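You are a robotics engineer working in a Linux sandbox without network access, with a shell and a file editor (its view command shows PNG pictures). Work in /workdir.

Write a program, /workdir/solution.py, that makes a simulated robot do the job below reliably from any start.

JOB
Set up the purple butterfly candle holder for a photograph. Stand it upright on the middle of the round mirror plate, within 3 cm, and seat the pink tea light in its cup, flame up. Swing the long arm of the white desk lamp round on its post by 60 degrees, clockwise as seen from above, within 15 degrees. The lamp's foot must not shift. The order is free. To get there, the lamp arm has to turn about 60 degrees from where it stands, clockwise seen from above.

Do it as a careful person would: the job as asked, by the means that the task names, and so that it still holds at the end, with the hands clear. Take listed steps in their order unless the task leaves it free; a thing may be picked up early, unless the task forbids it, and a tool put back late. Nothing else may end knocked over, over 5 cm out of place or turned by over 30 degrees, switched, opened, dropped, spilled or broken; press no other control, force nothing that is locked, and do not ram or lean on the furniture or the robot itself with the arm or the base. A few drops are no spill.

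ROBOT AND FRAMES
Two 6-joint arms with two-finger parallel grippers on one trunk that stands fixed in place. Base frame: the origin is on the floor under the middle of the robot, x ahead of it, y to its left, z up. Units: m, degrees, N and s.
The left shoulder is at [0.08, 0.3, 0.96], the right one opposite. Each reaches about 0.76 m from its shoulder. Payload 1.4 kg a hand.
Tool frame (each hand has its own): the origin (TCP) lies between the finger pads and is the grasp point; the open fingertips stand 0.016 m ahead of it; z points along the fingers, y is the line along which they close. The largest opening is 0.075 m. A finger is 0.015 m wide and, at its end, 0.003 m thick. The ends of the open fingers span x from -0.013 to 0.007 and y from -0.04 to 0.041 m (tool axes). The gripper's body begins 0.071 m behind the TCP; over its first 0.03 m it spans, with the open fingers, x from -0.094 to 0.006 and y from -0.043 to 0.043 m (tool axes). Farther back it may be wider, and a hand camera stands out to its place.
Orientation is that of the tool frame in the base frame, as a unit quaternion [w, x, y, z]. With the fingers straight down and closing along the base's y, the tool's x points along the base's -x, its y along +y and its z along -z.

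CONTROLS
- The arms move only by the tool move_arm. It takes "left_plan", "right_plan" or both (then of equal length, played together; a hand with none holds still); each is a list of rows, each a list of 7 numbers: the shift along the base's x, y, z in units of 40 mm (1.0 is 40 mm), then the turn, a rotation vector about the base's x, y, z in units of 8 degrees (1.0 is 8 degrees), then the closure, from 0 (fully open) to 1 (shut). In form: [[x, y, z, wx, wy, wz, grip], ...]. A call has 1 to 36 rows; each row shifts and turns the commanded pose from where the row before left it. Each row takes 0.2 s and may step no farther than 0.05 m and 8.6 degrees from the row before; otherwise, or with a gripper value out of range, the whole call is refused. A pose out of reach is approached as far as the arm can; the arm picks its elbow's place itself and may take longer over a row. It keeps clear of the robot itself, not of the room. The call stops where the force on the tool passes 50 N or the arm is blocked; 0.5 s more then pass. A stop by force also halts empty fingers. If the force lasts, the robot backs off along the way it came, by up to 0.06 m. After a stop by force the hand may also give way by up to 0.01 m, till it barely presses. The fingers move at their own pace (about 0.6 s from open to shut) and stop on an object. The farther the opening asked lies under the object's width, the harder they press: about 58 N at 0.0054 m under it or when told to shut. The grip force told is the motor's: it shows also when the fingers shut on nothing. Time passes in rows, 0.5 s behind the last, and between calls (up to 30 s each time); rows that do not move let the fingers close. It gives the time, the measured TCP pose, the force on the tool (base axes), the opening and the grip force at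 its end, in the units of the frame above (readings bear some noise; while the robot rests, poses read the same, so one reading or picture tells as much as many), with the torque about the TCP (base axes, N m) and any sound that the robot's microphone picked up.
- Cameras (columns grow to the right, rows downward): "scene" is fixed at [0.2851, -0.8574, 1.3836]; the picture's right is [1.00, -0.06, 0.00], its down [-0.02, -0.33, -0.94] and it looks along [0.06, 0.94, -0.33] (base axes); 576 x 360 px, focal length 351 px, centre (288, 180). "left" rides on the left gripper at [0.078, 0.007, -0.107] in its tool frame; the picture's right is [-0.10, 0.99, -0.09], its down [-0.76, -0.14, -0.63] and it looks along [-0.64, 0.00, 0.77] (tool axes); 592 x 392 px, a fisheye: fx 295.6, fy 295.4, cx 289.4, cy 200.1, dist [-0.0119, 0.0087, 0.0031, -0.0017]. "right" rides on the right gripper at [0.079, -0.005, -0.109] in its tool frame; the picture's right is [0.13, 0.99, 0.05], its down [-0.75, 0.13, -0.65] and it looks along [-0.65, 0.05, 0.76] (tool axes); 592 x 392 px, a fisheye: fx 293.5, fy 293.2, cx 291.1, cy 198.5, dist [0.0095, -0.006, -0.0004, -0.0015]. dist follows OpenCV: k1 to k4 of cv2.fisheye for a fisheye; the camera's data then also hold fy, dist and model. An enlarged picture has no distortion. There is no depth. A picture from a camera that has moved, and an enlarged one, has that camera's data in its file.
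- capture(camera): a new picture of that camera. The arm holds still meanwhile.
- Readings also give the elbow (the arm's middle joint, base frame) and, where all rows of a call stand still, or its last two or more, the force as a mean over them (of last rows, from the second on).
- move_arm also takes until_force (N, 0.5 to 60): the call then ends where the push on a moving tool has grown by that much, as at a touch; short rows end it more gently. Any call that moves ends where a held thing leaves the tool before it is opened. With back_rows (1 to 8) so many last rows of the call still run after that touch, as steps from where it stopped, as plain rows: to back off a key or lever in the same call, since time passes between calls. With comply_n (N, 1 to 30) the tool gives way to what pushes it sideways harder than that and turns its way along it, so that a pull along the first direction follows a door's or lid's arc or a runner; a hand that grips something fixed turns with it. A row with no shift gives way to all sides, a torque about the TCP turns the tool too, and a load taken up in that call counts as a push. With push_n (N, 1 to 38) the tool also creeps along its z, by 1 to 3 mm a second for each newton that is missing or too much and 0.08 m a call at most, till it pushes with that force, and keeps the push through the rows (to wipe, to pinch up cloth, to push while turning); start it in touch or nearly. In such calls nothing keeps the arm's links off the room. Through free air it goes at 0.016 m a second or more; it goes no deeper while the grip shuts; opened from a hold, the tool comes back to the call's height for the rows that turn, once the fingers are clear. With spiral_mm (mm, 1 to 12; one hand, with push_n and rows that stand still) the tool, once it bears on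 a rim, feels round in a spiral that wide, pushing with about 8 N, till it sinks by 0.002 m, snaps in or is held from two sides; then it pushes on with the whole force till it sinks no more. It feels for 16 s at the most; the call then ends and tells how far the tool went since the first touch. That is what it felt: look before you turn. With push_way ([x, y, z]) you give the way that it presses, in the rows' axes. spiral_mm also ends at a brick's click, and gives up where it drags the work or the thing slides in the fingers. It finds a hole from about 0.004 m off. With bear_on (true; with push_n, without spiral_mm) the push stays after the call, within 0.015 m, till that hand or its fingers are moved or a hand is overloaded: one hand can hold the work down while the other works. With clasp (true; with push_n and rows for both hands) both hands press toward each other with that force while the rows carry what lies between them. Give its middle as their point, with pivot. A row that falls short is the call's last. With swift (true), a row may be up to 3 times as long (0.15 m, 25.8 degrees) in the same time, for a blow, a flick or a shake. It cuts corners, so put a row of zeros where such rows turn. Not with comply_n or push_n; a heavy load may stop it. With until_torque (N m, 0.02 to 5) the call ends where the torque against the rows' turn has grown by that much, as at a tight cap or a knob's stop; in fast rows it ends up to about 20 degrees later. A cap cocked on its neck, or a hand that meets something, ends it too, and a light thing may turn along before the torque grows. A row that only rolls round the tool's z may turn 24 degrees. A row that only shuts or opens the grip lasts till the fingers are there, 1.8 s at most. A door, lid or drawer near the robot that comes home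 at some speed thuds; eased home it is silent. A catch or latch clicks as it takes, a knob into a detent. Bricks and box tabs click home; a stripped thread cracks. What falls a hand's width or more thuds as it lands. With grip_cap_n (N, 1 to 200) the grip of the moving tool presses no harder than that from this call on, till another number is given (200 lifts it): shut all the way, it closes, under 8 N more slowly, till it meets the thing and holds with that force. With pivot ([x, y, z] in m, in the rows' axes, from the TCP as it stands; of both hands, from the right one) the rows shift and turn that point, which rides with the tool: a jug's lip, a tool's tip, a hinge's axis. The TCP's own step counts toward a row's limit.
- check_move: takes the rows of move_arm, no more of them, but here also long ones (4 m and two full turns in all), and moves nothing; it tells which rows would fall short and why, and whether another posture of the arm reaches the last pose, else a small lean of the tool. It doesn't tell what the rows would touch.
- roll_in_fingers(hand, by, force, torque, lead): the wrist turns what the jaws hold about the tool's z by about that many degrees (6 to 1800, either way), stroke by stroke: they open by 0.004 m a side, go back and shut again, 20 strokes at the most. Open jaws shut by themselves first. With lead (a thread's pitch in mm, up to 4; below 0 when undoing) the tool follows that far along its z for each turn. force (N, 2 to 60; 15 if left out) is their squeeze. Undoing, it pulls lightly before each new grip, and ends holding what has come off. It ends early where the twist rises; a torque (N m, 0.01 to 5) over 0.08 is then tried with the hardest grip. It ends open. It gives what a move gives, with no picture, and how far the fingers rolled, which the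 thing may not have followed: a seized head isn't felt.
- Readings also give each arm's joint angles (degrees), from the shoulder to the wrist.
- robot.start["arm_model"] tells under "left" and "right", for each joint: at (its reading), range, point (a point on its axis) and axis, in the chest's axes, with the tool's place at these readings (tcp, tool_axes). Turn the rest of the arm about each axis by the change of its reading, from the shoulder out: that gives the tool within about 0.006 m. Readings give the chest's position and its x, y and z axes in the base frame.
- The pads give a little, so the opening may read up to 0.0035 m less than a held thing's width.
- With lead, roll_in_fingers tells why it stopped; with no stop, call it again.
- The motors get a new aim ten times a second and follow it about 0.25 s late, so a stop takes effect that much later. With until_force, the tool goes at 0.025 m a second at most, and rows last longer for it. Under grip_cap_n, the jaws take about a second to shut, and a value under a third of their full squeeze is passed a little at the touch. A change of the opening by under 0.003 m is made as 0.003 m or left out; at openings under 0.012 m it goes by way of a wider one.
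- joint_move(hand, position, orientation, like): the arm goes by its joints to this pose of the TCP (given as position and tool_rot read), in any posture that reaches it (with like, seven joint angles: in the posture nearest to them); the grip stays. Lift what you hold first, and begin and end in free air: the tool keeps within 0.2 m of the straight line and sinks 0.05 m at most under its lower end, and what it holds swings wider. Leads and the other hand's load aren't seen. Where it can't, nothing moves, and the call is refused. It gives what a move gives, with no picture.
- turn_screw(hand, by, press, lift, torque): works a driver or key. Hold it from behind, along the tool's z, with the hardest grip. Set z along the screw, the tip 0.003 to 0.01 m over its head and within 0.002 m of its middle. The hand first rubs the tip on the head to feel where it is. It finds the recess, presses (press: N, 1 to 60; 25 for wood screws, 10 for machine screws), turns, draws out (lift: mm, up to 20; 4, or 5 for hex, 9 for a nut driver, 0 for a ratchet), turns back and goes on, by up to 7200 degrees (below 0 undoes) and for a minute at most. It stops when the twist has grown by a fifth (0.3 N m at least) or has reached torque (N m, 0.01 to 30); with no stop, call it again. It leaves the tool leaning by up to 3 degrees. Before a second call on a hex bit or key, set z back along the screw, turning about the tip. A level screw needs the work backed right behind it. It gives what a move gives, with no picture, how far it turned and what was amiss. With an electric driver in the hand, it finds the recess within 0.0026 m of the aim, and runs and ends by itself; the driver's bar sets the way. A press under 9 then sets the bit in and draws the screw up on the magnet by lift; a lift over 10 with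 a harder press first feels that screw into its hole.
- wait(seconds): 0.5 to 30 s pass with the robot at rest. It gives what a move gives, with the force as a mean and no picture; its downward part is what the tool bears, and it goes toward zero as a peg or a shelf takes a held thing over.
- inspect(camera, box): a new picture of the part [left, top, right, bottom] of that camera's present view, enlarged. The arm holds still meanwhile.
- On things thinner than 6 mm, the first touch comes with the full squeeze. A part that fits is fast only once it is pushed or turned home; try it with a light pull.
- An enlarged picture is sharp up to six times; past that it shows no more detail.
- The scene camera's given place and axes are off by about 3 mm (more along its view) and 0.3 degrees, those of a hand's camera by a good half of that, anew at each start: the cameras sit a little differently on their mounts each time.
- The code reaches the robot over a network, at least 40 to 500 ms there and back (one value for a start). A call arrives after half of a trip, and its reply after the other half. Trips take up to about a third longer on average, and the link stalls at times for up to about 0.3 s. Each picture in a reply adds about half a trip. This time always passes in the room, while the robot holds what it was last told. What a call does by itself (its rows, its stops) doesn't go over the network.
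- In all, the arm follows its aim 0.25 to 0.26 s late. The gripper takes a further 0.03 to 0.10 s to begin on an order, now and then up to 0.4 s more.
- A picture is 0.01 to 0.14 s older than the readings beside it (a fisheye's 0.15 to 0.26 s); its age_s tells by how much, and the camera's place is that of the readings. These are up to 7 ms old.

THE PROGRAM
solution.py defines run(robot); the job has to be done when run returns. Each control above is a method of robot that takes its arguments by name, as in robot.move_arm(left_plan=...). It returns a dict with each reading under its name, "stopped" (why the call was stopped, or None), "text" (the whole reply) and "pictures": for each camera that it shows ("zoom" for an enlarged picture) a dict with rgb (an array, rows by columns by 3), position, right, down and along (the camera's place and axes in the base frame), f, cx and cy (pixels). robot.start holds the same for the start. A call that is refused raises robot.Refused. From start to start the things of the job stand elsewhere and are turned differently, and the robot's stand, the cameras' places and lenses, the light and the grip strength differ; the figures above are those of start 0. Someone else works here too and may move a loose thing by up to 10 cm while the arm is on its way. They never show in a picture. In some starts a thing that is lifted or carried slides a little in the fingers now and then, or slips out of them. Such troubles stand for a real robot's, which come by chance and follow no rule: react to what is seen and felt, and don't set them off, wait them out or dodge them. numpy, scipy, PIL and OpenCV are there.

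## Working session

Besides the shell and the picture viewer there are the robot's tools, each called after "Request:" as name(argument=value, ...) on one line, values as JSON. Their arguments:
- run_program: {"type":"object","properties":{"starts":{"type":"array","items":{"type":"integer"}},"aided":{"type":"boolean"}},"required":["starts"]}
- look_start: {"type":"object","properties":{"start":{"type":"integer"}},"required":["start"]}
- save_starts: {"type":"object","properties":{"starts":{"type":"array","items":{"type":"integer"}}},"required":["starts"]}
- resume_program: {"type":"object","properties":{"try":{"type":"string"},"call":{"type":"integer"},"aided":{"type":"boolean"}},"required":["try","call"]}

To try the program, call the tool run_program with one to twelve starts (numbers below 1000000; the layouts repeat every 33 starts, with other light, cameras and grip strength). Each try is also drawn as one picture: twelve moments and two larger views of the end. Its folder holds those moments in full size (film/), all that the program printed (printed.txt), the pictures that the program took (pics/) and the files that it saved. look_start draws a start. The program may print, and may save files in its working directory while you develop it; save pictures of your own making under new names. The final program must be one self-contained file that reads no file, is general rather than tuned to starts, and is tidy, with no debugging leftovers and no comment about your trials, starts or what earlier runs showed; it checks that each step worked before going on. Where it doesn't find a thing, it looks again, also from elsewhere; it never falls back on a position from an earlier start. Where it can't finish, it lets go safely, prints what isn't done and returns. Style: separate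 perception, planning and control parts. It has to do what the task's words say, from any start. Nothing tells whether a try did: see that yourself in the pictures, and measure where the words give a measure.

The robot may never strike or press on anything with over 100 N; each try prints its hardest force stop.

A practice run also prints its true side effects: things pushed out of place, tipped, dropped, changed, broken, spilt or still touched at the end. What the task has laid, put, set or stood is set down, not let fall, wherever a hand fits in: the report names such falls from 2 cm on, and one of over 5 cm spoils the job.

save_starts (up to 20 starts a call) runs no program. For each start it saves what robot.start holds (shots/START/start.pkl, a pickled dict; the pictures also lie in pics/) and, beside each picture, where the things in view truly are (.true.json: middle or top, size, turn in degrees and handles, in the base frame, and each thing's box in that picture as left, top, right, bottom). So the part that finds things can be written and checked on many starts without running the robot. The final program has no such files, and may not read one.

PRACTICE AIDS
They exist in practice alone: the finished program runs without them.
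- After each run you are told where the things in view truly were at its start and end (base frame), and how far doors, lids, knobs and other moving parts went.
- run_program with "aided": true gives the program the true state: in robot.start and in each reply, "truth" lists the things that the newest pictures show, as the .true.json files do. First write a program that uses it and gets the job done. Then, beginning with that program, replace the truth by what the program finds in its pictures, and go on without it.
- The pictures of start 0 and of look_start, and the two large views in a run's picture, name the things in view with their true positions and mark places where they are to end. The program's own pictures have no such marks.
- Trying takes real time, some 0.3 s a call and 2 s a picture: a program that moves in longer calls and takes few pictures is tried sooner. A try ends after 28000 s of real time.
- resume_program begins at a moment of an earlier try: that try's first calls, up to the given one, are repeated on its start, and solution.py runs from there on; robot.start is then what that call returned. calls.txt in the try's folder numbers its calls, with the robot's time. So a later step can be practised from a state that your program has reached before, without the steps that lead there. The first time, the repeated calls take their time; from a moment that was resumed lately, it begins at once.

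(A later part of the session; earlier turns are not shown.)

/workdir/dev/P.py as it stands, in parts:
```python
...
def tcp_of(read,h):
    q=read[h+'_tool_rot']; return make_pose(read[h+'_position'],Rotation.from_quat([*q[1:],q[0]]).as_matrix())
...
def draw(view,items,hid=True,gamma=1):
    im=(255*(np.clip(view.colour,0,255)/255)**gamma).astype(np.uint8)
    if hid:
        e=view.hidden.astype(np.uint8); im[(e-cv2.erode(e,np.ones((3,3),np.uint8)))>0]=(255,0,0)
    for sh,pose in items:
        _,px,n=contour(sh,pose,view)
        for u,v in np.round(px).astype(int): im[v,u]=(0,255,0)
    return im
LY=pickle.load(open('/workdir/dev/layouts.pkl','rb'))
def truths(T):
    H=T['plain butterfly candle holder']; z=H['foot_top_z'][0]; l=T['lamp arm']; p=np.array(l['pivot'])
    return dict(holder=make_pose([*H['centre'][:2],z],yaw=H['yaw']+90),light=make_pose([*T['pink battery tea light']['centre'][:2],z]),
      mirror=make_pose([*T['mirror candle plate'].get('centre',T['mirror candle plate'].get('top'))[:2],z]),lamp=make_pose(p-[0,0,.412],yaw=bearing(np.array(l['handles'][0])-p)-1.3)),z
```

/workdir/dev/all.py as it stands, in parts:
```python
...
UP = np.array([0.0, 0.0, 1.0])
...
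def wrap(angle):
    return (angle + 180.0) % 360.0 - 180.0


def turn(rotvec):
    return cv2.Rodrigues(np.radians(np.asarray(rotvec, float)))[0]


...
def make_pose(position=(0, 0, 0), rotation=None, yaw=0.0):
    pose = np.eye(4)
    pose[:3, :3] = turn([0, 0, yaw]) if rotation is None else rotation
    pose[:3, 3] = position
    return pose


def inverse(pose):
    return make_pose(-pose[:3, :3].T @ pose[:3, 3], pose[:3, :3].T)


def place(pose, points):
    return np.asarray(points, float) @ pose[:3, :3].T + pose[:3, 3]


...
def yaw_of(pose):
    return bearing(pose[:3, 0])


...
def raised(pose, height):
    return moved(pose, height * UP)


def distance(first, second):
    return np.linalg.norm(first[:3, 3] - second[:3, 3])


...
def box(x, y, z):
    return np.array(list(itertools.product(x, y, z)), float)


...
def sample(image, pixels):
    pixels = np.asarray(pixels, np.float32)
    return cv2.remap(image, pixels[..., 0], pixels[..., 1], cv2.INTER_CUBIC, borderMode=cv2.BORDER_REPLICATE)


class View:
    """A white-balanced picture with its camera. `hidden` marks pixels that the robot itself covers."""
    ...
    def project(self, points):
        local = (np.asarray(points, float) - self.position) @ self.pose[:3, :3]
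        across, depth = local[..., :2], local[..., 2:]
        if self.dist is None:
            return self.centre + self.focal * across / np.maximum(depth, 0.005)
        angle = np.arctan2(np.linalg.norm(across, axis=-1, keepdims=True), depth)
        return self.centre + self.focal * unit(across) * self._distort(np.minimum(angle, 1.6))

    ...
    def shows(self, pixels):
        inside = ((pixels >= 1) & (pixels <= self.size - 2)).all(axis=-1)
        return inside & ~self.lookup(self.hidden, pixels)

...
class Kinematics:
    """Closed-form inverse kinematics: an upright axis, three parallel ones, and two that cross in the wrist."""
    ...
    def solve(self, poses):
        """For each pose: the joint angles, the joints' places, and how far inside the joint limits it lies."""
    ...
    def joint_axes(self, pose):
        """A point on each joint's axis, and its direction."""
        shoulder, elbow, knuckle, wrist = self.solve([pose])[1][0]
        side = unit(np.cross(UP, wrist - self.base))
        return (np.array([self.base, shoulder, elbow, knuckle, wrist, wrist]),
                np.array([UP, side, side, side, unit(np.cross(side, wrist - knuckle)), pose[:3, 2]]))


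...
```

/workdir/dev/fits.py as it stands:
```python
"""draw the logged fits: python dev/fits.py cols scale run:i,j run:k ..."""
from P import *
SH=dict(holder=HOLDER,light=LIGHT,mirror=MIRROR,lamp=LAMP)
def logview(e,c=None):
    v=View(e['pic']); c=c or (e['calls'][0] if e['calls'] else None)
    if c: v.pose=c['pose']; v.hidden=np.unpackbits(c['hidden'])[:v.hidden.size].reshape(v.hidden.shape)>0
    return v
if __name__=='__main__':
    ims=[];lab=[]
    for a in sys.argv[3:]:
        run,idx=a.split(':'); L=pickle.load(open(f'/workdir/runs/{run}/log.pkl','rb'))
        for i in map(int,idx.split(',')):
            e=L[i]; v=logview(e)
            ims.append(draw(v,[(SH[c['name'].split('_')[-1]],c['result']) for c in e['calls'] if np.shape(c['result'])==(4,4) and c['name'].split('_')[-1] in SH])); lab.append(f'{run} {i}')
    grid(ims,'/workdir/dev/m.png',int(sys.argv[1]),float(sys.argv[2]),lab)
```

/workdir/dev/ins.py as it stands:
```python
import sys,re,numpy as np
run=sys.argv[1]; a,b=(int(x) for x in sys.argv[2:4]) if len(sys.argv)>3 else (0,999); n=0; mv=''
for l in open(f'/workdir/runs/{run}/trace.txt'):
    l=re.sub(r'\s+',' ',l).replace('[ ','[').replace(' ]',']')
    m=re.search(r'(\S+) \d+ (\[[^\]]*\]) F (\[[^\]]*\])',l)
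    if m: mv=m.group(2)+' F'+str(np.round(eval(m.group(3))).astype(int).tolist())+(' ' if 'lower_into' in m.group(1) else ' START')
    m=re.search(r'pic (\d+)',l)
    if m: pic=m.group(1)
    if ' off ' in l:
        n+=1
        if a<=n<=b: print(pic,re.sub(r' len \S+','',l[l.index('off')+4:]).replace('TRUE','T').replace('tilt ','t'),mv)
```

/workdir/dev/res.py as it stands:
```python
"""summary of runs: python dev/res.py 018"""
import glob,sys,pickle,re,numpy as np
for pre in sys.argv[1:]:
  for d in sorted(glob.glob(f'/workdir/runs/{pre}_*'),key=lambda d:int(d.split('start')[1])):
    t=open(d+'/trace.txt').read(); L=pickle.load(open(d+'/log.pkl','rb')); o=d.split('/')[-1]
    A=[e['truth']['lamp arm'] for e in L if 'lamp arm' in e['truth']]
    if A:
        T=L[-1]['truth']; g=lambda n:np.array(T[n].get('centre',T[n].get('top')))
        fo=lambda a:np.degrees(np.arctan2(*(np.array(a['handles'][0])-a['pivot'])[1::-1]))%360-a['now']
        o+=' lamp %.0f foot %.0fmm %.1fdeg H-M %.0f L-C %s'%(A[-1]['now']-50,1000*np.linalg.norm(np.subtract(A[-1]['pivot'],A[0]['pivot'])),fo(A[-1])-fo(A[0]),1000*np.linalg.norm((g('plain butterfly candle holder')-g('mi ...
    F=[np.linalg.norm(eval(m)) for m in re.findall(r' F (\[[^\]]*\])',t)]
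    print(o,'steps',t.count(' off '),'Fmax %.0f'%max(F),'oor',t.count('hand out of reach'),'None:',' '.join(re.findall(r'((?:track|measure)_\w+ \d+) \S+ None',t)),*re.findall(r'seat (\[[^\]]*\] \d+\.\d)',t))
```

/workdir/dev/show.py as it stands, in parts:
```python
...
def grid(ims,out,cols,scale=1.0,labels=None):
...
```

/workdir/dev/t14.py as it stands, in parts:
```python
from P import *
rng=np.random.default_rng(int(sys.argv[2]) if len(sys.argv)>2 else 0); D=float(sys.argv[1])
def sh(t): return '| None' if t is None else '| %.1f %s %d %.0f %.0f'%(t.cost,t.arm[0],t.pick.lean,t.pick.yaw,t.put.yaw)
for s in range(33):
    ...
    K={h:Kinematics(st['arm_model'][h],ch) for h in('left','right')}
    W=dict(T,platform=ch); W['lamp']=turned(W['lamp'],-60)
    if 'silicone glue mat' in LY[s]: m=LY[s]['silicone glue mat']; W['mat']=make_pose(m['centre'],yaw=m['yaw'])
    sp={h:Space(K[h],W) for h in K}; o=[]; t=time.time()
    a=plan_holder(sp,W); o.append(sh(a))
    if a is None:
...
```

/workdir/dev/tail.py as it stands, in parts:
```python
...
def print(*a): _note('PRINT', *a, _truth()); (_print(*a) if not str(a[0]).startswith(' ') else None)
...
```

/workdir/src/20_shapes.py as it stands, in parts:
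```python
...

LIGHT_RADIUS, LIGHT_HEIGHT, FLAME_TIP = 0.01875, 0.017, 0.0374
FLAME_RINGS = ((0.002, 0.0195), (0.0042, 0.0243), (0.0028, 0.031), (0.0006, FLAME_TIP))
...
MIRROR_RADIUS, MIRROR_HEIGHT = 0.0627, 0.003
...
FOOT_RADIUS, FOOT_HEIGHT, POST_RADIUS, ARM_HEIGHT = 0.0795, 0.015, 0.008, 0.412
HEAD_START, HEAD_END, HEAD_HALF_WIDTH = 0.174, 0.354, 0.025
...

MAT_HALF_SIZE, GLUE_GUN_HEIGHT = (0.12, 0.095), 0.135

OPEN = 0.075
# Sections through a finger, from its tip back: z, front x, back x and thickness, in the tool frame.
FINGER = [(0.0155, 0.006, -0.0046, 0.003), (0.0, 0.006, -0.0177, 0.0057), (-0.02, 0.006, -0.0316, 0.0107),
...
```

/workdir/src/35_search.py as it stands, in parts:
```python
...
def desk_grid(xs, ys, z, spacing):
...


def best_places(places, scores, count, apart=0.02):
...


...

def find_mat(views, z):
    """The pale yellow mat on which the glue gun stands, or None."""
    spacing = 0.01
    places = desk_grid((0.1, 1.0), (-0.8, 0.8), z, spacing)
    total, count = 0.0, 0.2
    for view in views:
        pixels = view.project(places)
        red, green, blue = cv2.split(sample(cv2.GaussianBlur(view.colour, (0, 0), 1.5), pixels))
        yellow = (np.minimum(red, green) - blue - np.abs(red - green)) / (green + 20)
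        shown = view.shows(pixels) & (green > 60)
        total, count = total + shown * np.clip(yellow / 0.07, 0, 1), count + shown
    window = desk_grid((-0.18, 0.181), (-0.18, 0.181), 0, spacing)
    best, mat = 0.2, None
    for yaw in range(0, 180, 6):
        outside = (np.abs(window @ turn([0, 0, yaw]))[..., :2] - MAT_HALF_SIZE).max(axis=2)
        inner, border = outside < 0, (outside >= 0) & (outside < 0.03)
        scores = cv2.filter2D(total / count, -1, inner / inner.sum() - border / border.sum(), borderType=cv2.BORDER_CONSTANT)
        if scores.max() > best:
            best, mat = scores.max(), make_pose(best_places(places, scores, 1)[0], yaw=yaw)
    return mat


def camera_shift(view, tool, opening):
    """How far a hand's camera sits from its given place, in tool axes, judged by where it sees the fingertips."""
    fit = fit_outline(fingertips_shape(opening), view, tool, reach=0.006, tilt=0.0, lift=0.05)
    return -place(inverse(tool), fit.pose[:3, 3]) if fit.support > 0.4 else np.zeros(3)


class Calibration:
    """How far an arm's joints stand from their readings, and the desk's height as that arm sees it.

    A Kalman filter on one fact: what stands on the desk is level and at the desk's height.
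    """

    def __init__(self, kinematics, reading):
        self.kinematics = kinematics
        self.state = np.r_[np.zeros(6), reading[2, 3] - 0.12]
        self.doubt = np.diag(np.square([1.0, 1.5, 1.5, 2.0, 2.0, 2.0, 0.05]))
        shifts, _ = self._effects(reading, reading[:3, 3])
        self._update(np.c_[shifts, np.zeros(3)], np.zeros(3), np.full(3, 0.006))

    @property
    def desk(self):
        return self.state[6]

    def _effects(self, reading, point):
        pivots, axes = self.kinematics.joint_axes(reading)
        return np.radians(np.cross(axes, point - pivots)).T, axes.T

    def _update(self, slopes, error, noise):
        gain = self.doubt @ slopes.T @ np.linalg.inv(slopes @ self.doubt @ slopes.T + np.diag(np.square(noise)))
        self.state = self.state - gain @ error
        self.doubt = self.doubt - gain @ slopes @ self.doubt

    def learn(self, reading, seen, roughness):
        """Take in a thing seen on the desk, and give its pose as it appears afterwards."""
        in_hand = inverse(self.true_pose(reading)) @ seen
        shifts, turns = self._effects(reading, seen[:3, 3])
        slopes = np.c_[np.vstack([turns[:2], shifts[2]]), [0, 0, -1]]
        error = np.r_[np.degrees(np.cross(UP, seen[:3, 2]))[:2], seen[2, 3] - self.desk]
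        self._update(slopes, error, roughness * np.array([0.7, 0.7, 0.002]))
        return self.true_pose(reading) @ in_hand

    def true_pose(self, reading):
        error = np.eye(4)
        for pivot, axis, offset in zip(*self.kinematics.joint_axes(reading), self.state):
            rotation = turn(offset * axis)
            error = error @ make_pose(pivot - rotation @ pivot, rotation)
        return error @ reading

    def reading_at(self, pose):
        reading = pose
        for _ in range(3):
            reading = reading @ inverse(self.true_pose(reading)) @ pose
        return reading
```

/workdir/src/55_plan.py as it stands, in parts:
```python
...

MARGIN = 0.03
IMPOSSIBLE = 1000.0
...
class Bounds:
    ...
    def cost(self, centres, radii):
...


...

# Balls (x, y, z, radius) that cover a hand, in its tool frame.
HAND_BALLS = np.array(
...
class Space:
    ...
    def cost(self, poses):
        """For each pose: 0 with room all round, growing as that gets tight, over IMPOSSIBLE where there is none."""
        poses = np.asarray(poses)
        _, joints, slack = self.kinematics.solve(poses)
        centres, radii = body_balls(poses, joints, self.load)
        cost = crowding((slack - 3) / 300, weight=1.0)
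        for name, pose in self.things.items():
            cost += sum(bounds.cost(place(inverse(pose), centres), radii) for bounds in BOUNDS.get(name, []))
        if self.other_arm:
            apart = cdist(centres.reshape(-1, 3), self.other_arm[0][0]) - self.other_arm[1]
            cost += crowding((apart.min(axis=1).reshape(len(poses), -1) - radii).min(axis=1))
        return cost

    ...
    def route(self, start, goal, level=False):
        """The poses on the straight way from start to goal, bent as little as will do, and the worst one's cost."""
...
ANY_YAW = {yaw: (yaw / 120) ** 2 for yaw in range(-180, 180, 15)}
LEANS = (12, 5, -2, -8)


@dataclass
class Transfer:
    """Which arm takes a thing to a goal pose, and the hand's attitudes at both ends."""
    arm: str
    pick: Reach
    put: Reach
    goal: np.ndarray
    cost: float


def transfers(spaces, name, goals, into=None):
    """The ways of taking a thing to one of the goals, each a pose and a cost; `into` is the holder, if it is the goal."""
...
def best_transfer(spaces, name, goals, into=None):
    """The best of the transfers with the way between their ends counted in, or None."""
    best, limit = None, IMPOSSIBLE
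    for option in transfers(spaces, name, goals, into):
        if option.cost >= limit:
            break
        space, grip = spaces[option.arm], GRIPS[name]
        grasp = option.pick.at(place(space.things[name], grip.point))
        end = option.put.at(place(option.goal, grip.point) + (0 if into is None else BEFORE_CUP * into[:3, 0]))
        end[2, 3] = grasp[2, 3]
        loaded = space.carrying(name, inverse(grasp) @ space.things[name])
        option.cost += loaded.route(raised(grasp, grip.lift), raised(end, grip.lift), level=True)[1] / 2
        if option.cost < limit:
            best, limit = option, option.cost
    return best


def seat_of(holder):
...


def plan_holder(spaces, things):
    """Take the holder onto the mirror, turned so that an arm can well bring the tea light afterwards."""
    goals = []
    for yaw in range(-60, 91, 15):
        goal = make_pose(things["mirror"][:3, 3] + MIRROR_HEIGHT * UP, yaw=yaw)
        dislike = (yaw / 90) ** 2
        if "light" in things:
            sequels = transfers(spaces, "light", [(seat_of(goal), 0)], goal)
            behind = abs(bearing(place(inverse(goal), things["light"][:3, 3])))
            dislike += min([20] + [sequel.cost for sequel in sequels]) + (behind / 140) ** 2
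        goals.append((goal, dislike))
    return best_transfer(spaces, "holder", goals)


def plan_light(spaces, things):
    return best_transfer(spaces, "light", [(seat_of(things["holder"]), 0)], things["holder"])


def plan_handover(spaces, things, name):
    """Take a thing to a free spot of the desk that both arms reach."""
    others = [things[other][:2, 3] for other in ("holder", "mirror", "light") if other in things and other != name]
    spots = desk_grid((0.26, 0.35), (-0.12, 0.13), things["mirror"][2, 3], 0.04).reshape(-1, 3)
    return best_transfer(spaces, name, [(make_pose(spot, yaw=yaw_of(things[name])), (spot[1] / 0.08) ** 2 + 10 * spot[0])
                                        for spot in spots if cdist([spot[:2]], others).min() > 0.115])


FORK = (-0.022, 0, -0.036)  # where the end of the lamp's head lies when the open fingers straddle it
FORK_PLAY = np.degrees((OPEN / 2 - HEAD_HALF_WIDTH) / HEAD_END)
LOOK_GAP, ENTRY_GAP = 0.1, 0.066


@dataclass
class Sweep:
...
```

```bash
cd /workdir && python dev/tr.py 018_start3 | grep -v "lower_into\| off " | awk '$1>85' | cut -c1-210 | grep -v "survey\|_lamp\|find_m" | head -32
```

```text
 86 #49 l holding>set_opening 3 [291.6 300.6 782.7] w56
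 89 #50 l holding 12 [261.3 306.4 905.6] w57
 89 #51 pic 16 l review>locate>view TRUE H [285 306 818] y-14.0 t0
 89 find_holder 16 0.7s [283. 308.1 764.] yaw -15.9 tilt 0.9 sup 0.70 len 0.48
 89 track_holder 17 0.1s [283.2 308.3 764.3] yaw -16.0 tilt 0.8 sup 0.73 len 0.50
 89 track_light 19 0.2s None
 89 plan_light left lean -2 yaws 90 -15 hover 0 cost 13.4 goal [290.4 305. 768.4] yaw -15.4 tilt 0.0
 95 #55 l approach>hover>travel 16 [227.1 378. 914.1] w57
 95 find_light 20 0.1s [206.8 391.3 756.7] yaw -0.0 tilt 1.3 sup 0.74 len 0.19
 95 track_light 21 0.1s [206.5 389.9 759.7] yaw -0.0 tilt 0.9 sup 0.83 len 0.21
 95 plan_light None
 95 plan_handover None
 95 PRINT Setback: the light is out of reach. TRUE [-81. 85. -20.6] tilt 0
 103 find_holder 22 0.3s [287.9 302.7 762.2] yaw -6.4 tilt 2.6 sup 0.67 len 0.21
 103 find_light 22 0.1s [220.8 402.2 739.] yaw -0.0 tilt 3.1 sup 0.72 len 0.19
 103 find_holder 23 0.3s [301.2 296.6 782.7] yaw -35.4 tilt 4.6 sup 0.58 len 0.55
 103 find_light 23 0.1s [235.1 379.6 753.4] yaw -0.0 tilt 1.3 sup 0.64 len 0.10
 103 plan_light left lean 5 yaws 75 -6 hover 0 cost 18.5 goal [294.5 302.8 764.6] yaw -6.5 tilt 0.0
 110 #64 r approach>hover>park>travel 12 [248.2 -335.4 1001.9] w75
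 114 #65 l approach>hover>travel 15 [216.5 378. 917.7] w57
 114 find_light 26 0.1s [206.5 391. 754.3] yaw 0.0 tilt 1.3 sup 0.64 len 0.17
 114 track_light 27 0.1s [205.4 388.4 759.8] yaw 0.0 tilt 1.0 sup 0.81 len 0.21
 116 #68 l holding>set_opening 3 [216.5 378. 917.7] w57
 118 #69 l holding 9 [207.7 390.4 830.2] w57 left hand out of reach, approached as far as the arm can: row 7 (row 7: the arm would meet the robot's body; short by 0.013 m and 1.0 degrees)
 118 track_light 28 0.1s [204.9 387.4 759.7] yaw -0.0 tilt 0.3 sup 0.78 len 0.20
 119 #71 l holding 9 [207.6 390.4 830.2] w57 left hand out of reach, approached as far as the arm can: row 1 (row 1: the arm would meet the robot's body; short by 0.004 m and 0.0 degrees)
 120 #72 l holding>trim>nudge 9 [207.6 390.4 830.2] w57 left hand out of reach, approached as far as the arm can: row 1 (row 1: the arm would meet the robot's body; short by 0.006 m and 1.0 degrees)
 120 #73 l holding>trim>nudge 9 [207.6 390.4 830.2] w57 left hand out of reach, approached as far as the arm can: row 1 (row 1: the arm would meet the robot's body; short by 0.005 m and 1.0 degrees)
 121 #74 l holding>trim>nudge 9 [207.6 390.4 830.2] w57 left hand out of reach, approached as far as the arm can: row 1 (row 1: the arm would meet the robot's body; short by 0.006 m and 1.0 degrees)
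 122 #75 l holding>trim>nudge 9 [207.6 390.4 830.2] w57 left hand out of reach, approached as far as the arm can: row 1 (row 1: the arm would meet the robot's body; short by 0.005 m and 1.0 degrees)
 123 #76 l holding>trim>nudge 9 [207.6 390.4 830.2] w57 left hand out of reach, approached as far as the arm can: row 1 (row 1: the arm would meet the robot's body; short by 0.007 m and 1.0 degrees)
 127 #77 l holding>set_opening 3 [207.2 389.5 829.3] w0
```

```bash
cd /workdir/dev
cat > t19.py <<'E'
from fits import *
ims=[];lab=[]
for s in (1,3,7):
    L=pickle.load(open(f'/workdir/runs/018_start{s}/log.pkl','rb')); m=L[-1]['truth']['silicone glue mat']; mat=make_pose(m['centre'],yaw=m['yaw']+90)
    for i in (2,3,4):
        v=logview(L[i]); px=v.project(place(mat,box((-.14,.14),(-.16,.16),(0,.15)))); c=np.clip(px.mean(0).astype(int),80,v.size-80)
        im=draw(v,[],hid=False)[c[1]-80:c[1]+80,c[0]-80:c[0]+80]; ims.append(im); lab.append(f'{s} {i}')
grid(ims,'m.png',3,2.5,lab)
for s in range(33):
    T=LY[s]
    if 'silicone glue mat' in T and 'cordless glue gun' in T:
        m=T['silicone glue mat']; g=T['cordless glue gun']; mat=make_pose(m['centre'],yaw=m['yaw']+90)
        print(s,(1000*place(inverse(mat),g['centre'])[:2]).round(),g['yaw']-m['yaw']-90,end='; ')
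E
python t19.py
```

```text
0 [  7. -36.] 7.0; 1 [  8. -36.] 8.0; 2 [  8. -35.] 8.0; 3 [  9. -35.] 8.0; 5 [  9. -36.] 8.0; 6 [  8. -36.] 7.0; 8 [  8. -35.] 8.0; 9 [  8. -36.] 8.0; 10 [  8. -36.] 7.0; 12 [  8. -35.] 8.0; 13 [  8. -36.] 7.0; 14 [  9. -36.] 8.0; 15 [  8. -35.] 7.0; 16 [  8. -36.] 8.0; 17 [  9. -36.] 8.0; 19 [  8. -35.] 8.0; 20 [  9. -35.] 7.0; 21 [  8. -36.] 7.0; 22 [  8. -36.] 8.0; 23 [  8. -36.] 7.0; 24 [  9. -35.] 7.0; 26 [  8. -36.] 7.0; 27 [  9. -36.] 8.0; 28 [  7. -36.] 7.0; 29 [  8. -35.] 8.0; 31 [  9. -36.] 8.0; 32 [  8. -35.] 8.0; 
```

View /workdir/dev/m.png

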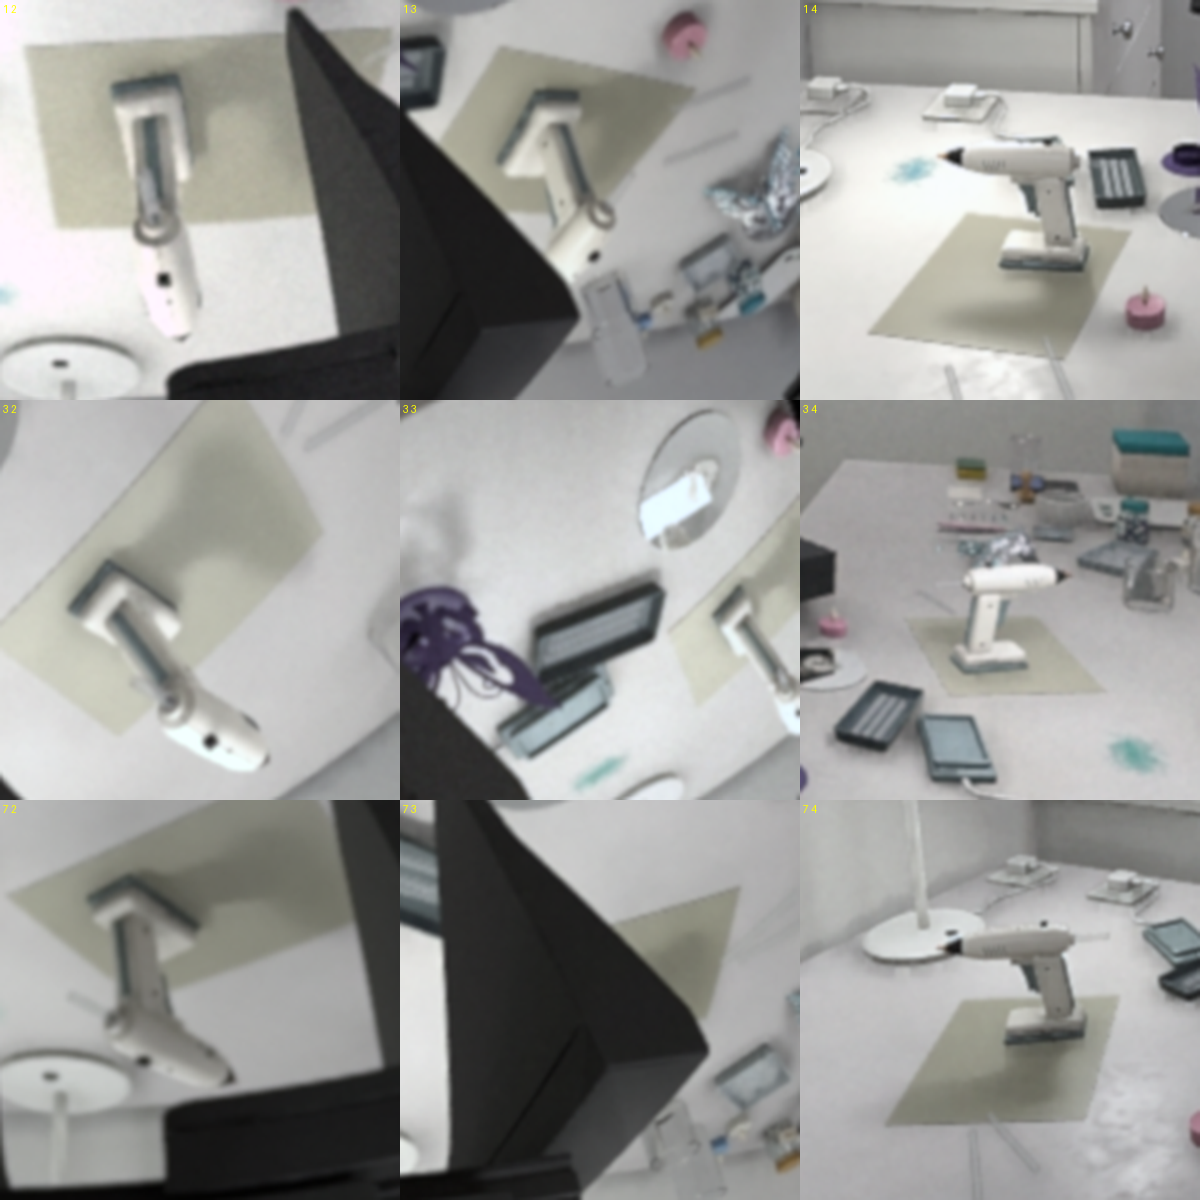

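```bash
cd /workdir && python - <<'E'
p='src/35_search.py'; s=open(p).read()
a=s.index('def find_mat'); b=s.index('def camera_shift')
s=s[:a]+'''def find_glue_gun(views, z):
    """The glue gun, by the gap that its foot leaves in its pale yellow mat, or None."""
    spacing = 0.005
    places = desk_grid((0.1, 1.0), (-0.8, 0.8), z, spacing)
    total, count = 0.0, 0.2
    for view in views:
        pixels = view.project(places)
        red, green, blue = cv2.split(sample(cv2.GaussianBlur(view.colour, (0, 0), 1.0), pixels))
        yellow = (np.minimum(red, green) - blue - np.abs(red - green)) / (green + 20)
        weight = (view.shows(pixels) & (green > 60)) / np.linalg.norm(places - view.position, axis=2)
        total, count = total + weight * np.clip(yellow / 0.07, 0, 1), count + weight
    window = desk_grid((-0.22, 0.221), (-0.22, 0.221), 0, spacing)
    best, gun = 0.2, None
    for yaw in range(0, 360, 3):
        local = window @ turn([0, 0, yaw])
        outside = (np.abs(place(inverse(MAT), local))[..., :2] - MAT_HALF_SIZE).max(axis=2)
        foot = (np.abs(local[..., :2]) < GUN_FOOT_HALF_SIZE).all(axis=2)
        inner, border = (outside < 0) & ~foot, (outside >= 0) & (outside < 0.03) | foot
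        scores = cv2.filter2D(total / count, -1, inner / inner.sum() - border / border.sum(), borderType=cv2.BORDER_CONSTANT)
        if scores.max() > best:
            best, gun = scores.max(), make_pose(best_places(places, scores, 1)[0], yaw=yaw)
    return gun


'''+s[b:s.index('class Calibration')]+'''class Calibration:
    """How far the arms' joints stand from their readings, with the desk's height and the places of the things.

    A Kalman filter on two facts: what stands on the desk is level, and it is in one place from wherever it is seen.
    """
    SLOTS = {"left": range(6), "right": range(6, 12), "holder": (13, 14, 12), "mirror": (15, 16, 12), "light": (17, 18, 12)}
    ROUGHNESS = {"holder": 1.0, "mirror": 2.0, "light": 2.0}

    def __init__(self, kinematics, readings):
        self.kinematics = kinematics
        self.state = np.r_[np.zeros(12), readings["left"][2, 3] - 0.12, np.zeros(6)]
        self.doubt = np.diag(np.square(2 * [1.0, 1.5, 1.5, 2.0, 2.0, 2.0] + [0.05] + 6 * [1.0]))
        for arm, reading in readings.items():
            self._update(self._slopes(arm, reading, reading[:3, 3])[:3], np.zeros(3), 0.006 ** 2 * np.eye(3))

    @property
    def desk(self):
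        return self.state[12]

    def place_of(self, name):
        return self.state.take(self.SLOTS[name])

    def forget(self, name):
        for slot in self.SLOTS[name][:2]:
            self.doubt[slot] = self.doubt[:, slot] = np.eye(len(self.state))[slot]

    def _slopes(self, arm, reading, point):
        """How the state shifts a point that rides with the hand (three rows) and tips it (two rows)."""
        pivots, axes = self.kinematics[arm].joint_axes(reading)
        slopes = np.zeros((5, len(self.state)))
        slopes[:, self.SLOTS[arm]] = np.c_[np.radians(np.cross(axes, point - pivots)), axes[:, :2]].T
        return slopes

    def _update(self, slopes, error, noise):
        gain = self.doubt @ slopes.T @ np.linalg.inv(slopes @ self.doubt @ slopes.T + noise)
        self.state = self.state - gain @ error
        self.doubt = self.doubt - gain @ slopes @ self.doubt

    def learn(self, arm, reading, name, seen):
        """Take in a thing that a hand's camera sees on the desk, and give its pose as it appears afterwards."""
        hand = self.true_pose(arm, reading)
        slopes = self._slopes(arm, reading, seen[:3, 3])
        slopes[:3, self.SLOTS[name]] = -np.eye(3)
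        error = np.r_[seen[:3, 3] - self.place_of(name), np.degrees(np.cross(UP, seen[:3, 2]))[:2]]
        sight = seen[:3, 3] - place(hand, HAND_CAMERA)
        away, roughness = np.linalg.norm(sight), self.ROUGHNESS[name]
        noise = np.diag(np.square(3 * [0.001 + 0.008 * away] + 2 * [roughness * (0.4 + 3 * away)]))
        noise[:3, :3] += np.outer(sight, sight) * (roughness * (0.003 + 0.025 * away)) ** 2
        if error @ np.linalg.solve(slopes @ self.doubt @ slopes.T + noise, error) > 20:
            self.forget(name)
            noise *= 4
        self._update(slopes, error, noise)
        return self.true_pose(arm, reading) @ inverse(hand) @ seen

    def true_pose(self, arm, reading):
        error = np.eye(4)
        for pivot, axis, offset in zip(*self.kinematics[arm].joint_axes(reading), self.state[self.SLOTS[arm]]):
            rotation = turn(offset * axis)
            error = error @ make_pose(pivot - rotation @ pivot, rotation)
        return error @ reading

    def reading_at(self, arm, pose):
        reading = pose
        for _ in range(3):
            reading = reading @ inverse(self.true_pose(arm, reading)) @ pose
        return reading


'''
open(p,'w').write(s)
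p='src/20_shapes.py'; s=open(p).read()
s=s.replace("0.01875, 0.017","0.0189, 0.017")
s=s.replace('''MAT_HALF_SIZE, GLUE_GUN_HEIGHT = (0.12, 0.095), 0.135
''','''# The glue gun's x points to its nozzle. MAT is the pose of the mat under it, in its frame.
GUN_FOOT_HALF_SIZE, MAT_HALF_SIZE = (0.045, 0.023), (0.095, 0.12)
MAT = make_pose([0.02, 0.037, 0], yaw=-8)
''').replace("OPEN = 0.075\n","OPEN, HAND_CAMERA = 0.075, (0.078, 0, -0.108)\n")
open(p,'w').write(s)
E
cat > dev/t20.py <<'E'
"""replay the logged fits through the joint calibration"""
from fits import *
E1=[];E2=[];G=[]
for d in sorted(glob.glob('/workdir/runs/01[4678]_*')):
    L=pickle.load(open(d+'/log.pkl','rb')); s=int(d.split('start')[1]); st=pickle.load(open(f'/workdir/shots/{s}/start.pkl','rb')); ch=make_pose(st['chest position'])
    K={h:Kinematics(st['arm_model'][h],ch) for h in('left','right')}; C=Calibration(K,{h:tcp_of(st,h) for h in K})
    shift={L[i]['cam']:L[i]['calls'][0]['result'] for i in (0,1)}; o=d[-10:]; views=[]; first=True; nf=[]
    fg=C.forget; C.forget=lambda n:(nf.append(n[0]+str(i)),fg(n))
    for i,e in enumerate(L):
        h=e['cam']
        if h=='scene':
            if first:
                first=False; T,z=truths({**LY[s%33],**e['truth']}); er=[1000*(C.place_of(n)-T[n][:3,3]) for n in ('holder','mirror','light')]; E1+=er
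                o+=' '+str(np.round(np.linalg.norm(np.array(er)[:,:2],axis=1)))+' z %.0f'%er[0][2]
                for v,a,r,ih in views: v.pose=C.true_pose(a,r)@ih
                t=time.time(); g=find_glue_gun([v[0] for v in views]+[View(e['pic'])],C.desk); t=time.time()-t; tg={**LY[s%33],**L[-1]['truth']}.get('cordless glue gun')
                if tg and g is not None: ge=np.r_[1000*place(inverse(make_pose(tg['centre'],yaw=tg['yaw'])),g[:3,3])[:2],wrap(yaw_of(g)-tg['yaw'])]; G.append(ge); o+=' gun %s |'%ge.round()
            continue
        r=tcp_of(e['read'],h); ih=make_pose(shift[h])@inverse(r)@View(e['pic']).pose
        if 'survey' in e['tag'] and first: views.append((logview(e),h,r,ih))
        for c in e['calls']:
            n=c['name'].split('_')[-1]
            if n not in C.ROUGHNESS or c['result'] is None: continue
            if 'check_hold' in e['tag']: fg(n); continue
            if not('survey' in e['tag'] or c['name'].startswith('track') or n=='mirror') or (n=='light' and 'review' in e['tag']): continue
            seen=C.true_pose(h,r)@ih@inverse(c['pose'])@c['result']; T,z=truths({**LY[s%33],**e['truth']})
            if n=='holder' and distance(T['holder'],T['mirror'])<.05: seen=raised(seen,-.003)
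            before=C.place_of(n); p=C.learn(h,r,n,seen)
            if not first and i<30: er=1000*(p-T[n])[:2,3]; E2.append(er); o+=' %s%.0f'%(n[0],np.linalg.norm(er))
    print(o,nf)
print(np.sqrt(np.mean(np.square(E1),0)),np.sqrt(np.mean(np.square(E2),0)),np.mean(G,0),np.std(G,0),t)
E
cd dev && python t20.py
```

```text
Traceback (most recent call last):
  File "/workdir/dev/t20.py", line 2, in <module>
    from fits import *
  File "/workdir/dev/fits.py", line 2, in <module>
    from P import *
  File "/workdir/dev/P.py", line 4, in <module>
    exec(compile(''.join(open(f).read() for f in sorted(glob.glob('/workdir/src/*.py'))),'/workdir/dev/all.py','exec'))
    ~~~~^^^^^^^^^^^^^^^^^^^^^^^^^^^^^^^^^^^^^^^^^^^^^^^^^^^^^^^^^^^^^^^^^^^^^^^^^^^^^^^^^^^^^^^^^^^^^^^^^^^^^^^^^^^^^^^
  File "/workdir/dev/all.py", line 796, in <module>
NameError: name 'GLUE_GUN_HEIGHT' is not defined
```

```bash
cd /workdir && python - <<'E'
p='src/55_plan.py'; s=open(p).read()
a=s.index('MARGIN = 0.03'); b=s.index('# Balls (x, y, z, radius) that cover a hand')
s=s[:a]+'''MARGIN = 0.035
IMPOSSIBLE = 1000.0

# Each thing's room, as boxes in its own frame: their low and high corners.
BOUNDS = {
    "platform": [((-0.2, -0.43, -0.163), (0.165, 0.43, -0.097))],
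    "holder": [((-0.045, -0.025, 0), (-0.02, 0.025, 0.095)), ((-0.024, -0.063, 0.04), (-0.003, 0.063, 0.107)),
               ((-0.03, -0.042, 0), (-0.012, 0.042, 0.04))],
    "light": [((-0.015, -0.015, 0), (0.015, 0.015, LIGHT_HEIGHT)), ((-0.003, -0.003, 0), (0.003, 0.003, FLAME_TIP))],
    "lamp": [((0, -0.03, ARM_HEIGHT - 0.02), (HEAD_END, 0.03, ARM_HEIGHT + 0.02))],
    "glue gun": [((-0.054, -0.023, 0), (0.098, 0.023, 0.135)), ((-0.092, -0.012, 0.1), (-0.054, 0.012, 0.12))],
}


def gap_to_box(low, high, points):
    beyond = np.maximum(low - points, points - high)
    return np.linalg.norm(np.maximum(beyond, 0), axis=-1) + np.minimum(beyond.max(axis=-1), 0)


def crowding(gap, weight=16.0):
    return weight * np.clip(1 - gap / MARGIN, 0, 1) ** 3 + IMPOSSIBLE * (gap < 0) * (1 - gap / 0.01)


'''+s[b:]
s=s.replace('''        cost = crowding((slack - 3) / 300, weight=1.0)
        for name, pose in self.things.items():
            cost += sum(bounds.cost(place(inverse(pose), centres), radii) for bounds in BOUNDS.get(name, []))
''','''        cost = crowding((slack - 3) / 300, weight=3.0)
        for name in self.things.keys() & BOUNDS:
            local = place(inverse(self.things[name]), centres)
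            cost += crowding(np.min([gap_to_box(*corners, local) - radii for corners in BOUNDS[name]], axis=(0, 2)))
''')
s=s.replace('''    goal: np.ndarray
    cost: float
''','''    goal: np.ndarray
    cost: float
    overhead: bool = False  # whether it has to be carried over the other things, for want of a way between them
''')
s=s.replace('''        option.cost += loaded.route(raised(grasp, grip.lift), raised(end, grip.lift), level=True)[1] / 2
''','''        tightness = loaded.route(raised(grasp, grip.lift), raised(end, grip.lift), level=True)[1]
        option.overhead = tightness > max(TOO_TIGHT, option.pick.cost, option.put.cost)
        option.cost += min(tightness, TOO_TIGHT) + 2 * option.overhead
''').replace("LEANS = (12, 5, -2, -8)\n","LEANS = (12, 5, -2, -8)\nTOO_TIGHT = 3.5\n")
a=s.index('def plan_holder'); b=s.index('def plan_handover')
s=s[:a]+'''def plan_light(spaces, things):
    return best_transfer(spaces, "light", [(seat_of(things["holder"]), 0)], things["holder"])


def plan_holder(spaces, things):
    """Take the holder onto the mirror, turned so that an arm can well bring the tea light afterwards."""
    goals = []
    for yaw in range(-60, 106, 15):
        goal = make_pose(things["mirror"][:3, 3] + MIRROR_HEIGHT * UP, yaw=yaw)
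        dislike, later = (yaw / 90) ** 2, {**things, "holder": goal}
        if "light" in things and any(option.cost < IMPOSSIBLE for option in transfers(spaces, "holder", [(goal, 0)])):
            sequel = plan_light({arm: replace(space, things=later) for arm, space in spaces.items()}, later)
            dislike += sequel.cost if sequel else 30
        goals.append((goal, dislike))
    return best_transfer(spaces, "holder", goals)


'''+s[b:]
open(p,'w').write(s)
p='dev/t14.py'; s=open(p).read()
s=s.replace("    if 'silicone glue mat' in LY[s]: m=LY[s]['silicone glue mat']; W['mat']=make_pose(m['centre'],yaw=m['yaw'])\n","""    if 'silicone glue mat' in LY[s]: m=LY[s]['silicone glue mat']; W['glue gun']=make_pose(m['centre'],yaw=m['yaw']+90)@inverse(MAT)
    else: m=LY[s]['cordless glue gun']; W['glue gun']=make_pose([*m['centre'][:2],z],yaw=m['yaw'])@make_pose([-.022,0,0])
""").replace("t.put.yaw)","t.put.yaw)+' OVER'*int(t.overhead)")
open(p,'w').write(s)
E
cd dev; (python t14.py 0 > t14.txt 2>&1 &  python t20.py; wait); cat t14.txt
```

```text
014_start0 [4. 5. 9.] z -4 gun [-25.   8.   0.] | h4 h1 h0 m2 l2 l1 h2 h2 []
014_start1 [7. 2. 8.] z -4 gun [ 19.  11. -55.] | h2 h5 h2 m4 h4 m2 l7 h6 l14 h7 h8 h8 ['h38', 'l46']
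014_start4 [4. 4. 5.] z -3 gun [-24.   1.  -1.] | h7 h10 h11 m10 l2 h6 m6 h7 m4 l9 l4 l8 ['l23']
014_start6 [10. 10. 18.] z -4 gun [-21.  21.   1.] | h2 h5 h5 m5 l2 l6 h5 h4 []
16_start10 [11.  3. 10.] z -2 gun [-12.  -7.  -3.] | []
16_start12 [4. 4. 7.] z -1 gun [-21.   9.   2.] | []
016_start3 [ 6. 12. 17.] z 1 gun [-16. -19.  -4.] | []
016_start7 [11. 11. 11.] z -2 gun [-18.  19.   2.] | []
016_start9 [3. 4. 4.] z -3 gun [-29.   8.  -1.] | []
017_start0 [3. 4. 7.] z -3 gun [-25.   8.   0.] | h4 h1 h5 m3 l2 h2 m1 l15 h1 h1 l5 m4 l10 m7 m4 []
017_start6 [ 8. 11. 23.] z -5 gun [-24.  28.   4.] | h4 h1 h6 h7 m8 l13 h6 m9 l23 h2 h6 m6 ['h13']
017_start9 [3. 4. 4.] z -3 gun [-29.   8.  -1.] | h3 h5 m8 h6 m8 l2 l2 h1 h1 []
018_start0 [4. 5. 8.] z -3 gun [-25.   8.   0.] | m2 h3 h1 m1 h1 m1 l2 l1 h2 []
018_start1 [7. 2. 7.] z -5 gun [ -23. -101.   -2.] | m5 h2 h5 m2 h2 m2 l6 h4 m3 l6 h6 m6 l13 ['l26', 'h80']
018_start2 [4. 3. 2.] z -0 gun [-26.  -7.  -1.] | h1 h0 h1 h2 m1 h2 m1 l6 h2 m7 l15 m2 h3 ['h13', 'h68']
018_start3 [ 6. 11. 17.] z 1 gun [-16. -19.  -4.] | m2 h1 h4 m5 h3 m2 l6 h3 m4 l12 h15 m2 l6 l6 l5 h4 m6 l10 []
018_start4 [4. 5. 6.] z -2 gun [-24.   1.  -1.] | m10 h6 h10 m13 h10 m10 l2 h7 m6 h4 m5 l20 ['l27']
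018_start5 [6. 2. 4.] z -2 gun [-25.  -2.   0.] | m7 h5 h6 m7 h5 m5 l1 l2 h3 []
018_start7 [13. 12. 12.] z -1 gun [-18.  19.   2.] | m16 h5 h6 h14 h15 m15 h12 m12 l9 h8 m10 l12 m4 ['h14', 'h94']
018_start8 [2. 3. 3.] z -1 gun [-26.   2.   1.] | m5 h1 h3 h2 m4 h3 m4 l2 l2 ['h14']
[6.416 5.296 2.816] [4.936 4.575] [-20.458  -0.286  -3.05 ] [10.038 26.011 12.081] 0.487210750579834
0 | 1.5 l 12 -2 0 | 0.6 l 12 0 0 3.4s
1 | 7.4 r 12 14 0 | 6.4 l 12 15 0 OVER 6.7s
2 | None | 3.4 r 12 -9 -9[0.26 0.  ] | 1.9 l 12 -9 30 | 1.0 l 12 0 40 4.3s
3 | 3.9 l 5 32 105 | 1.1 l 5 0 105 4.8s
4 | 3.7 r 5 11 15 | 1.8 l 5 45 15 4.0s
5 | 2.1 r 12 15 0 | 1.2 l 5 0 0 5.6s
6 | 2.0 r 12 3 0 | 1.2 l 5 0 0 4.9s
7 | 2.3 r 12 2 15 | 1.4 l 5 0 25 3.9s
8 | 1.8 r 12 3 15 | 0.9 l 12 30 15 4.1s
9 | 1.6 r 12 -6 15 | 0.8 l 12 -15 15 2.7s
10 | 2.2 r 12 -14 -15 | 1.0 l 12 45 -15 3.3s
11 | 4.0 r 12 15 0 | 1.1 l 12 0 0 4.2s
12 | 1.5 r 12 -10 0 | 0.7 l 12 0 0 2.6s
13 | 3.2 r -2 25 -15 | 0.7 l 12 0 -15 2.8s
14 | 1.7 r 12 -16 15 | 0.9 l 12 0 25 3.7s
15 | 1.7 r 12 6 30 | 0.8 l 12 15 30 5.3s
16 | 2.4 r 12 11 60 | 0.7 l 12 0 60 5.1s
17 | 1.6 r 12 11 0 | 0.8 l 12 15 0 2.9s
18 | 4.4 r 5 7 60 | 1.4 l 12 15 60 3.4s
19 | 3.4 r 5 -15 60 | 1.8 l 5 30 50 5.3s
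20 | 1.6 r 12 -11 0 | 0.9 l 12 45 0 3.4s
21 | 3.4 r 12 -14 75 | 1.9 l 5 0 65 7.0s
22 | 2.0 r 12 -8 0 | 1.2 l 12 45 10 3.4s
23 | 2.0 l 12 13 45 | 0.8 l 12 0 55 4.8s
24 | 3.2 l 12 21 0 | 0.6 l 12 -15 0 4.6s
25 | 2.3 r 12 -6 75 | 0.9 r 12 30 75 4.4s
26 | 2.7 r 12 20 -15 | 1.8 l 5 45 -5 3.2s
27 | 2.4 r 12 -13 -45 | 1.3 l 5 30 -45 3.2s
28 | 2.7 r 5 -7 15 | 1.1 l 12 45 15 3.1s
29 | 6.4 r -2 -19 105 | 2.3 l 12 0 75 5.6s
30 | 8.6 r -8 11 90 | 1.2 l 12 0 80 2.9s
31 | 2.0 r 12 -6 15 | 0.8 l 12 0 15 3.9s
32 | 5.4 r 12 -12 30 | 4.5 l 12 -135 20 6.7s
```

```bash
cd /workdir/dev && python - <<'E'
from fits import *
ims=[];lab=[]
for run in ('018_start1','017_start6','018_start3'):
    L=pickle.load(open(f'/workdir/runs/{run}/log.pkl','rb')); z=L[-1]['truth']['silicone glue mat']['centre'][2]
    places=desk_grid((0.1,1.0),(-0.8,0.8),z,.005)
    for i in (2,3,4):
        view=logview(L[i]); pixels=view.project(places)
        red, green, blue = cv2.split(sample(cv2.GaussianBlur(view.colour, (0, 0), 1.0), pixels))
        yellow = (np.minimum(red, green) - blue - np.abs(red - green)) / (green + 20)
        sh=view.shows(pixels)&(green>60); y=np.clip(yellow/.07,0,1)*255
        ims.append(np.dstack([y*sh,y*sh,np.where(sh,green/3,160)]).astype(np.uint8)[::-1,::-1]); lab.append(run+str(i))
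grid(ims,'m.png',3,1.5,lab)
E
```

```text
(no output)
```

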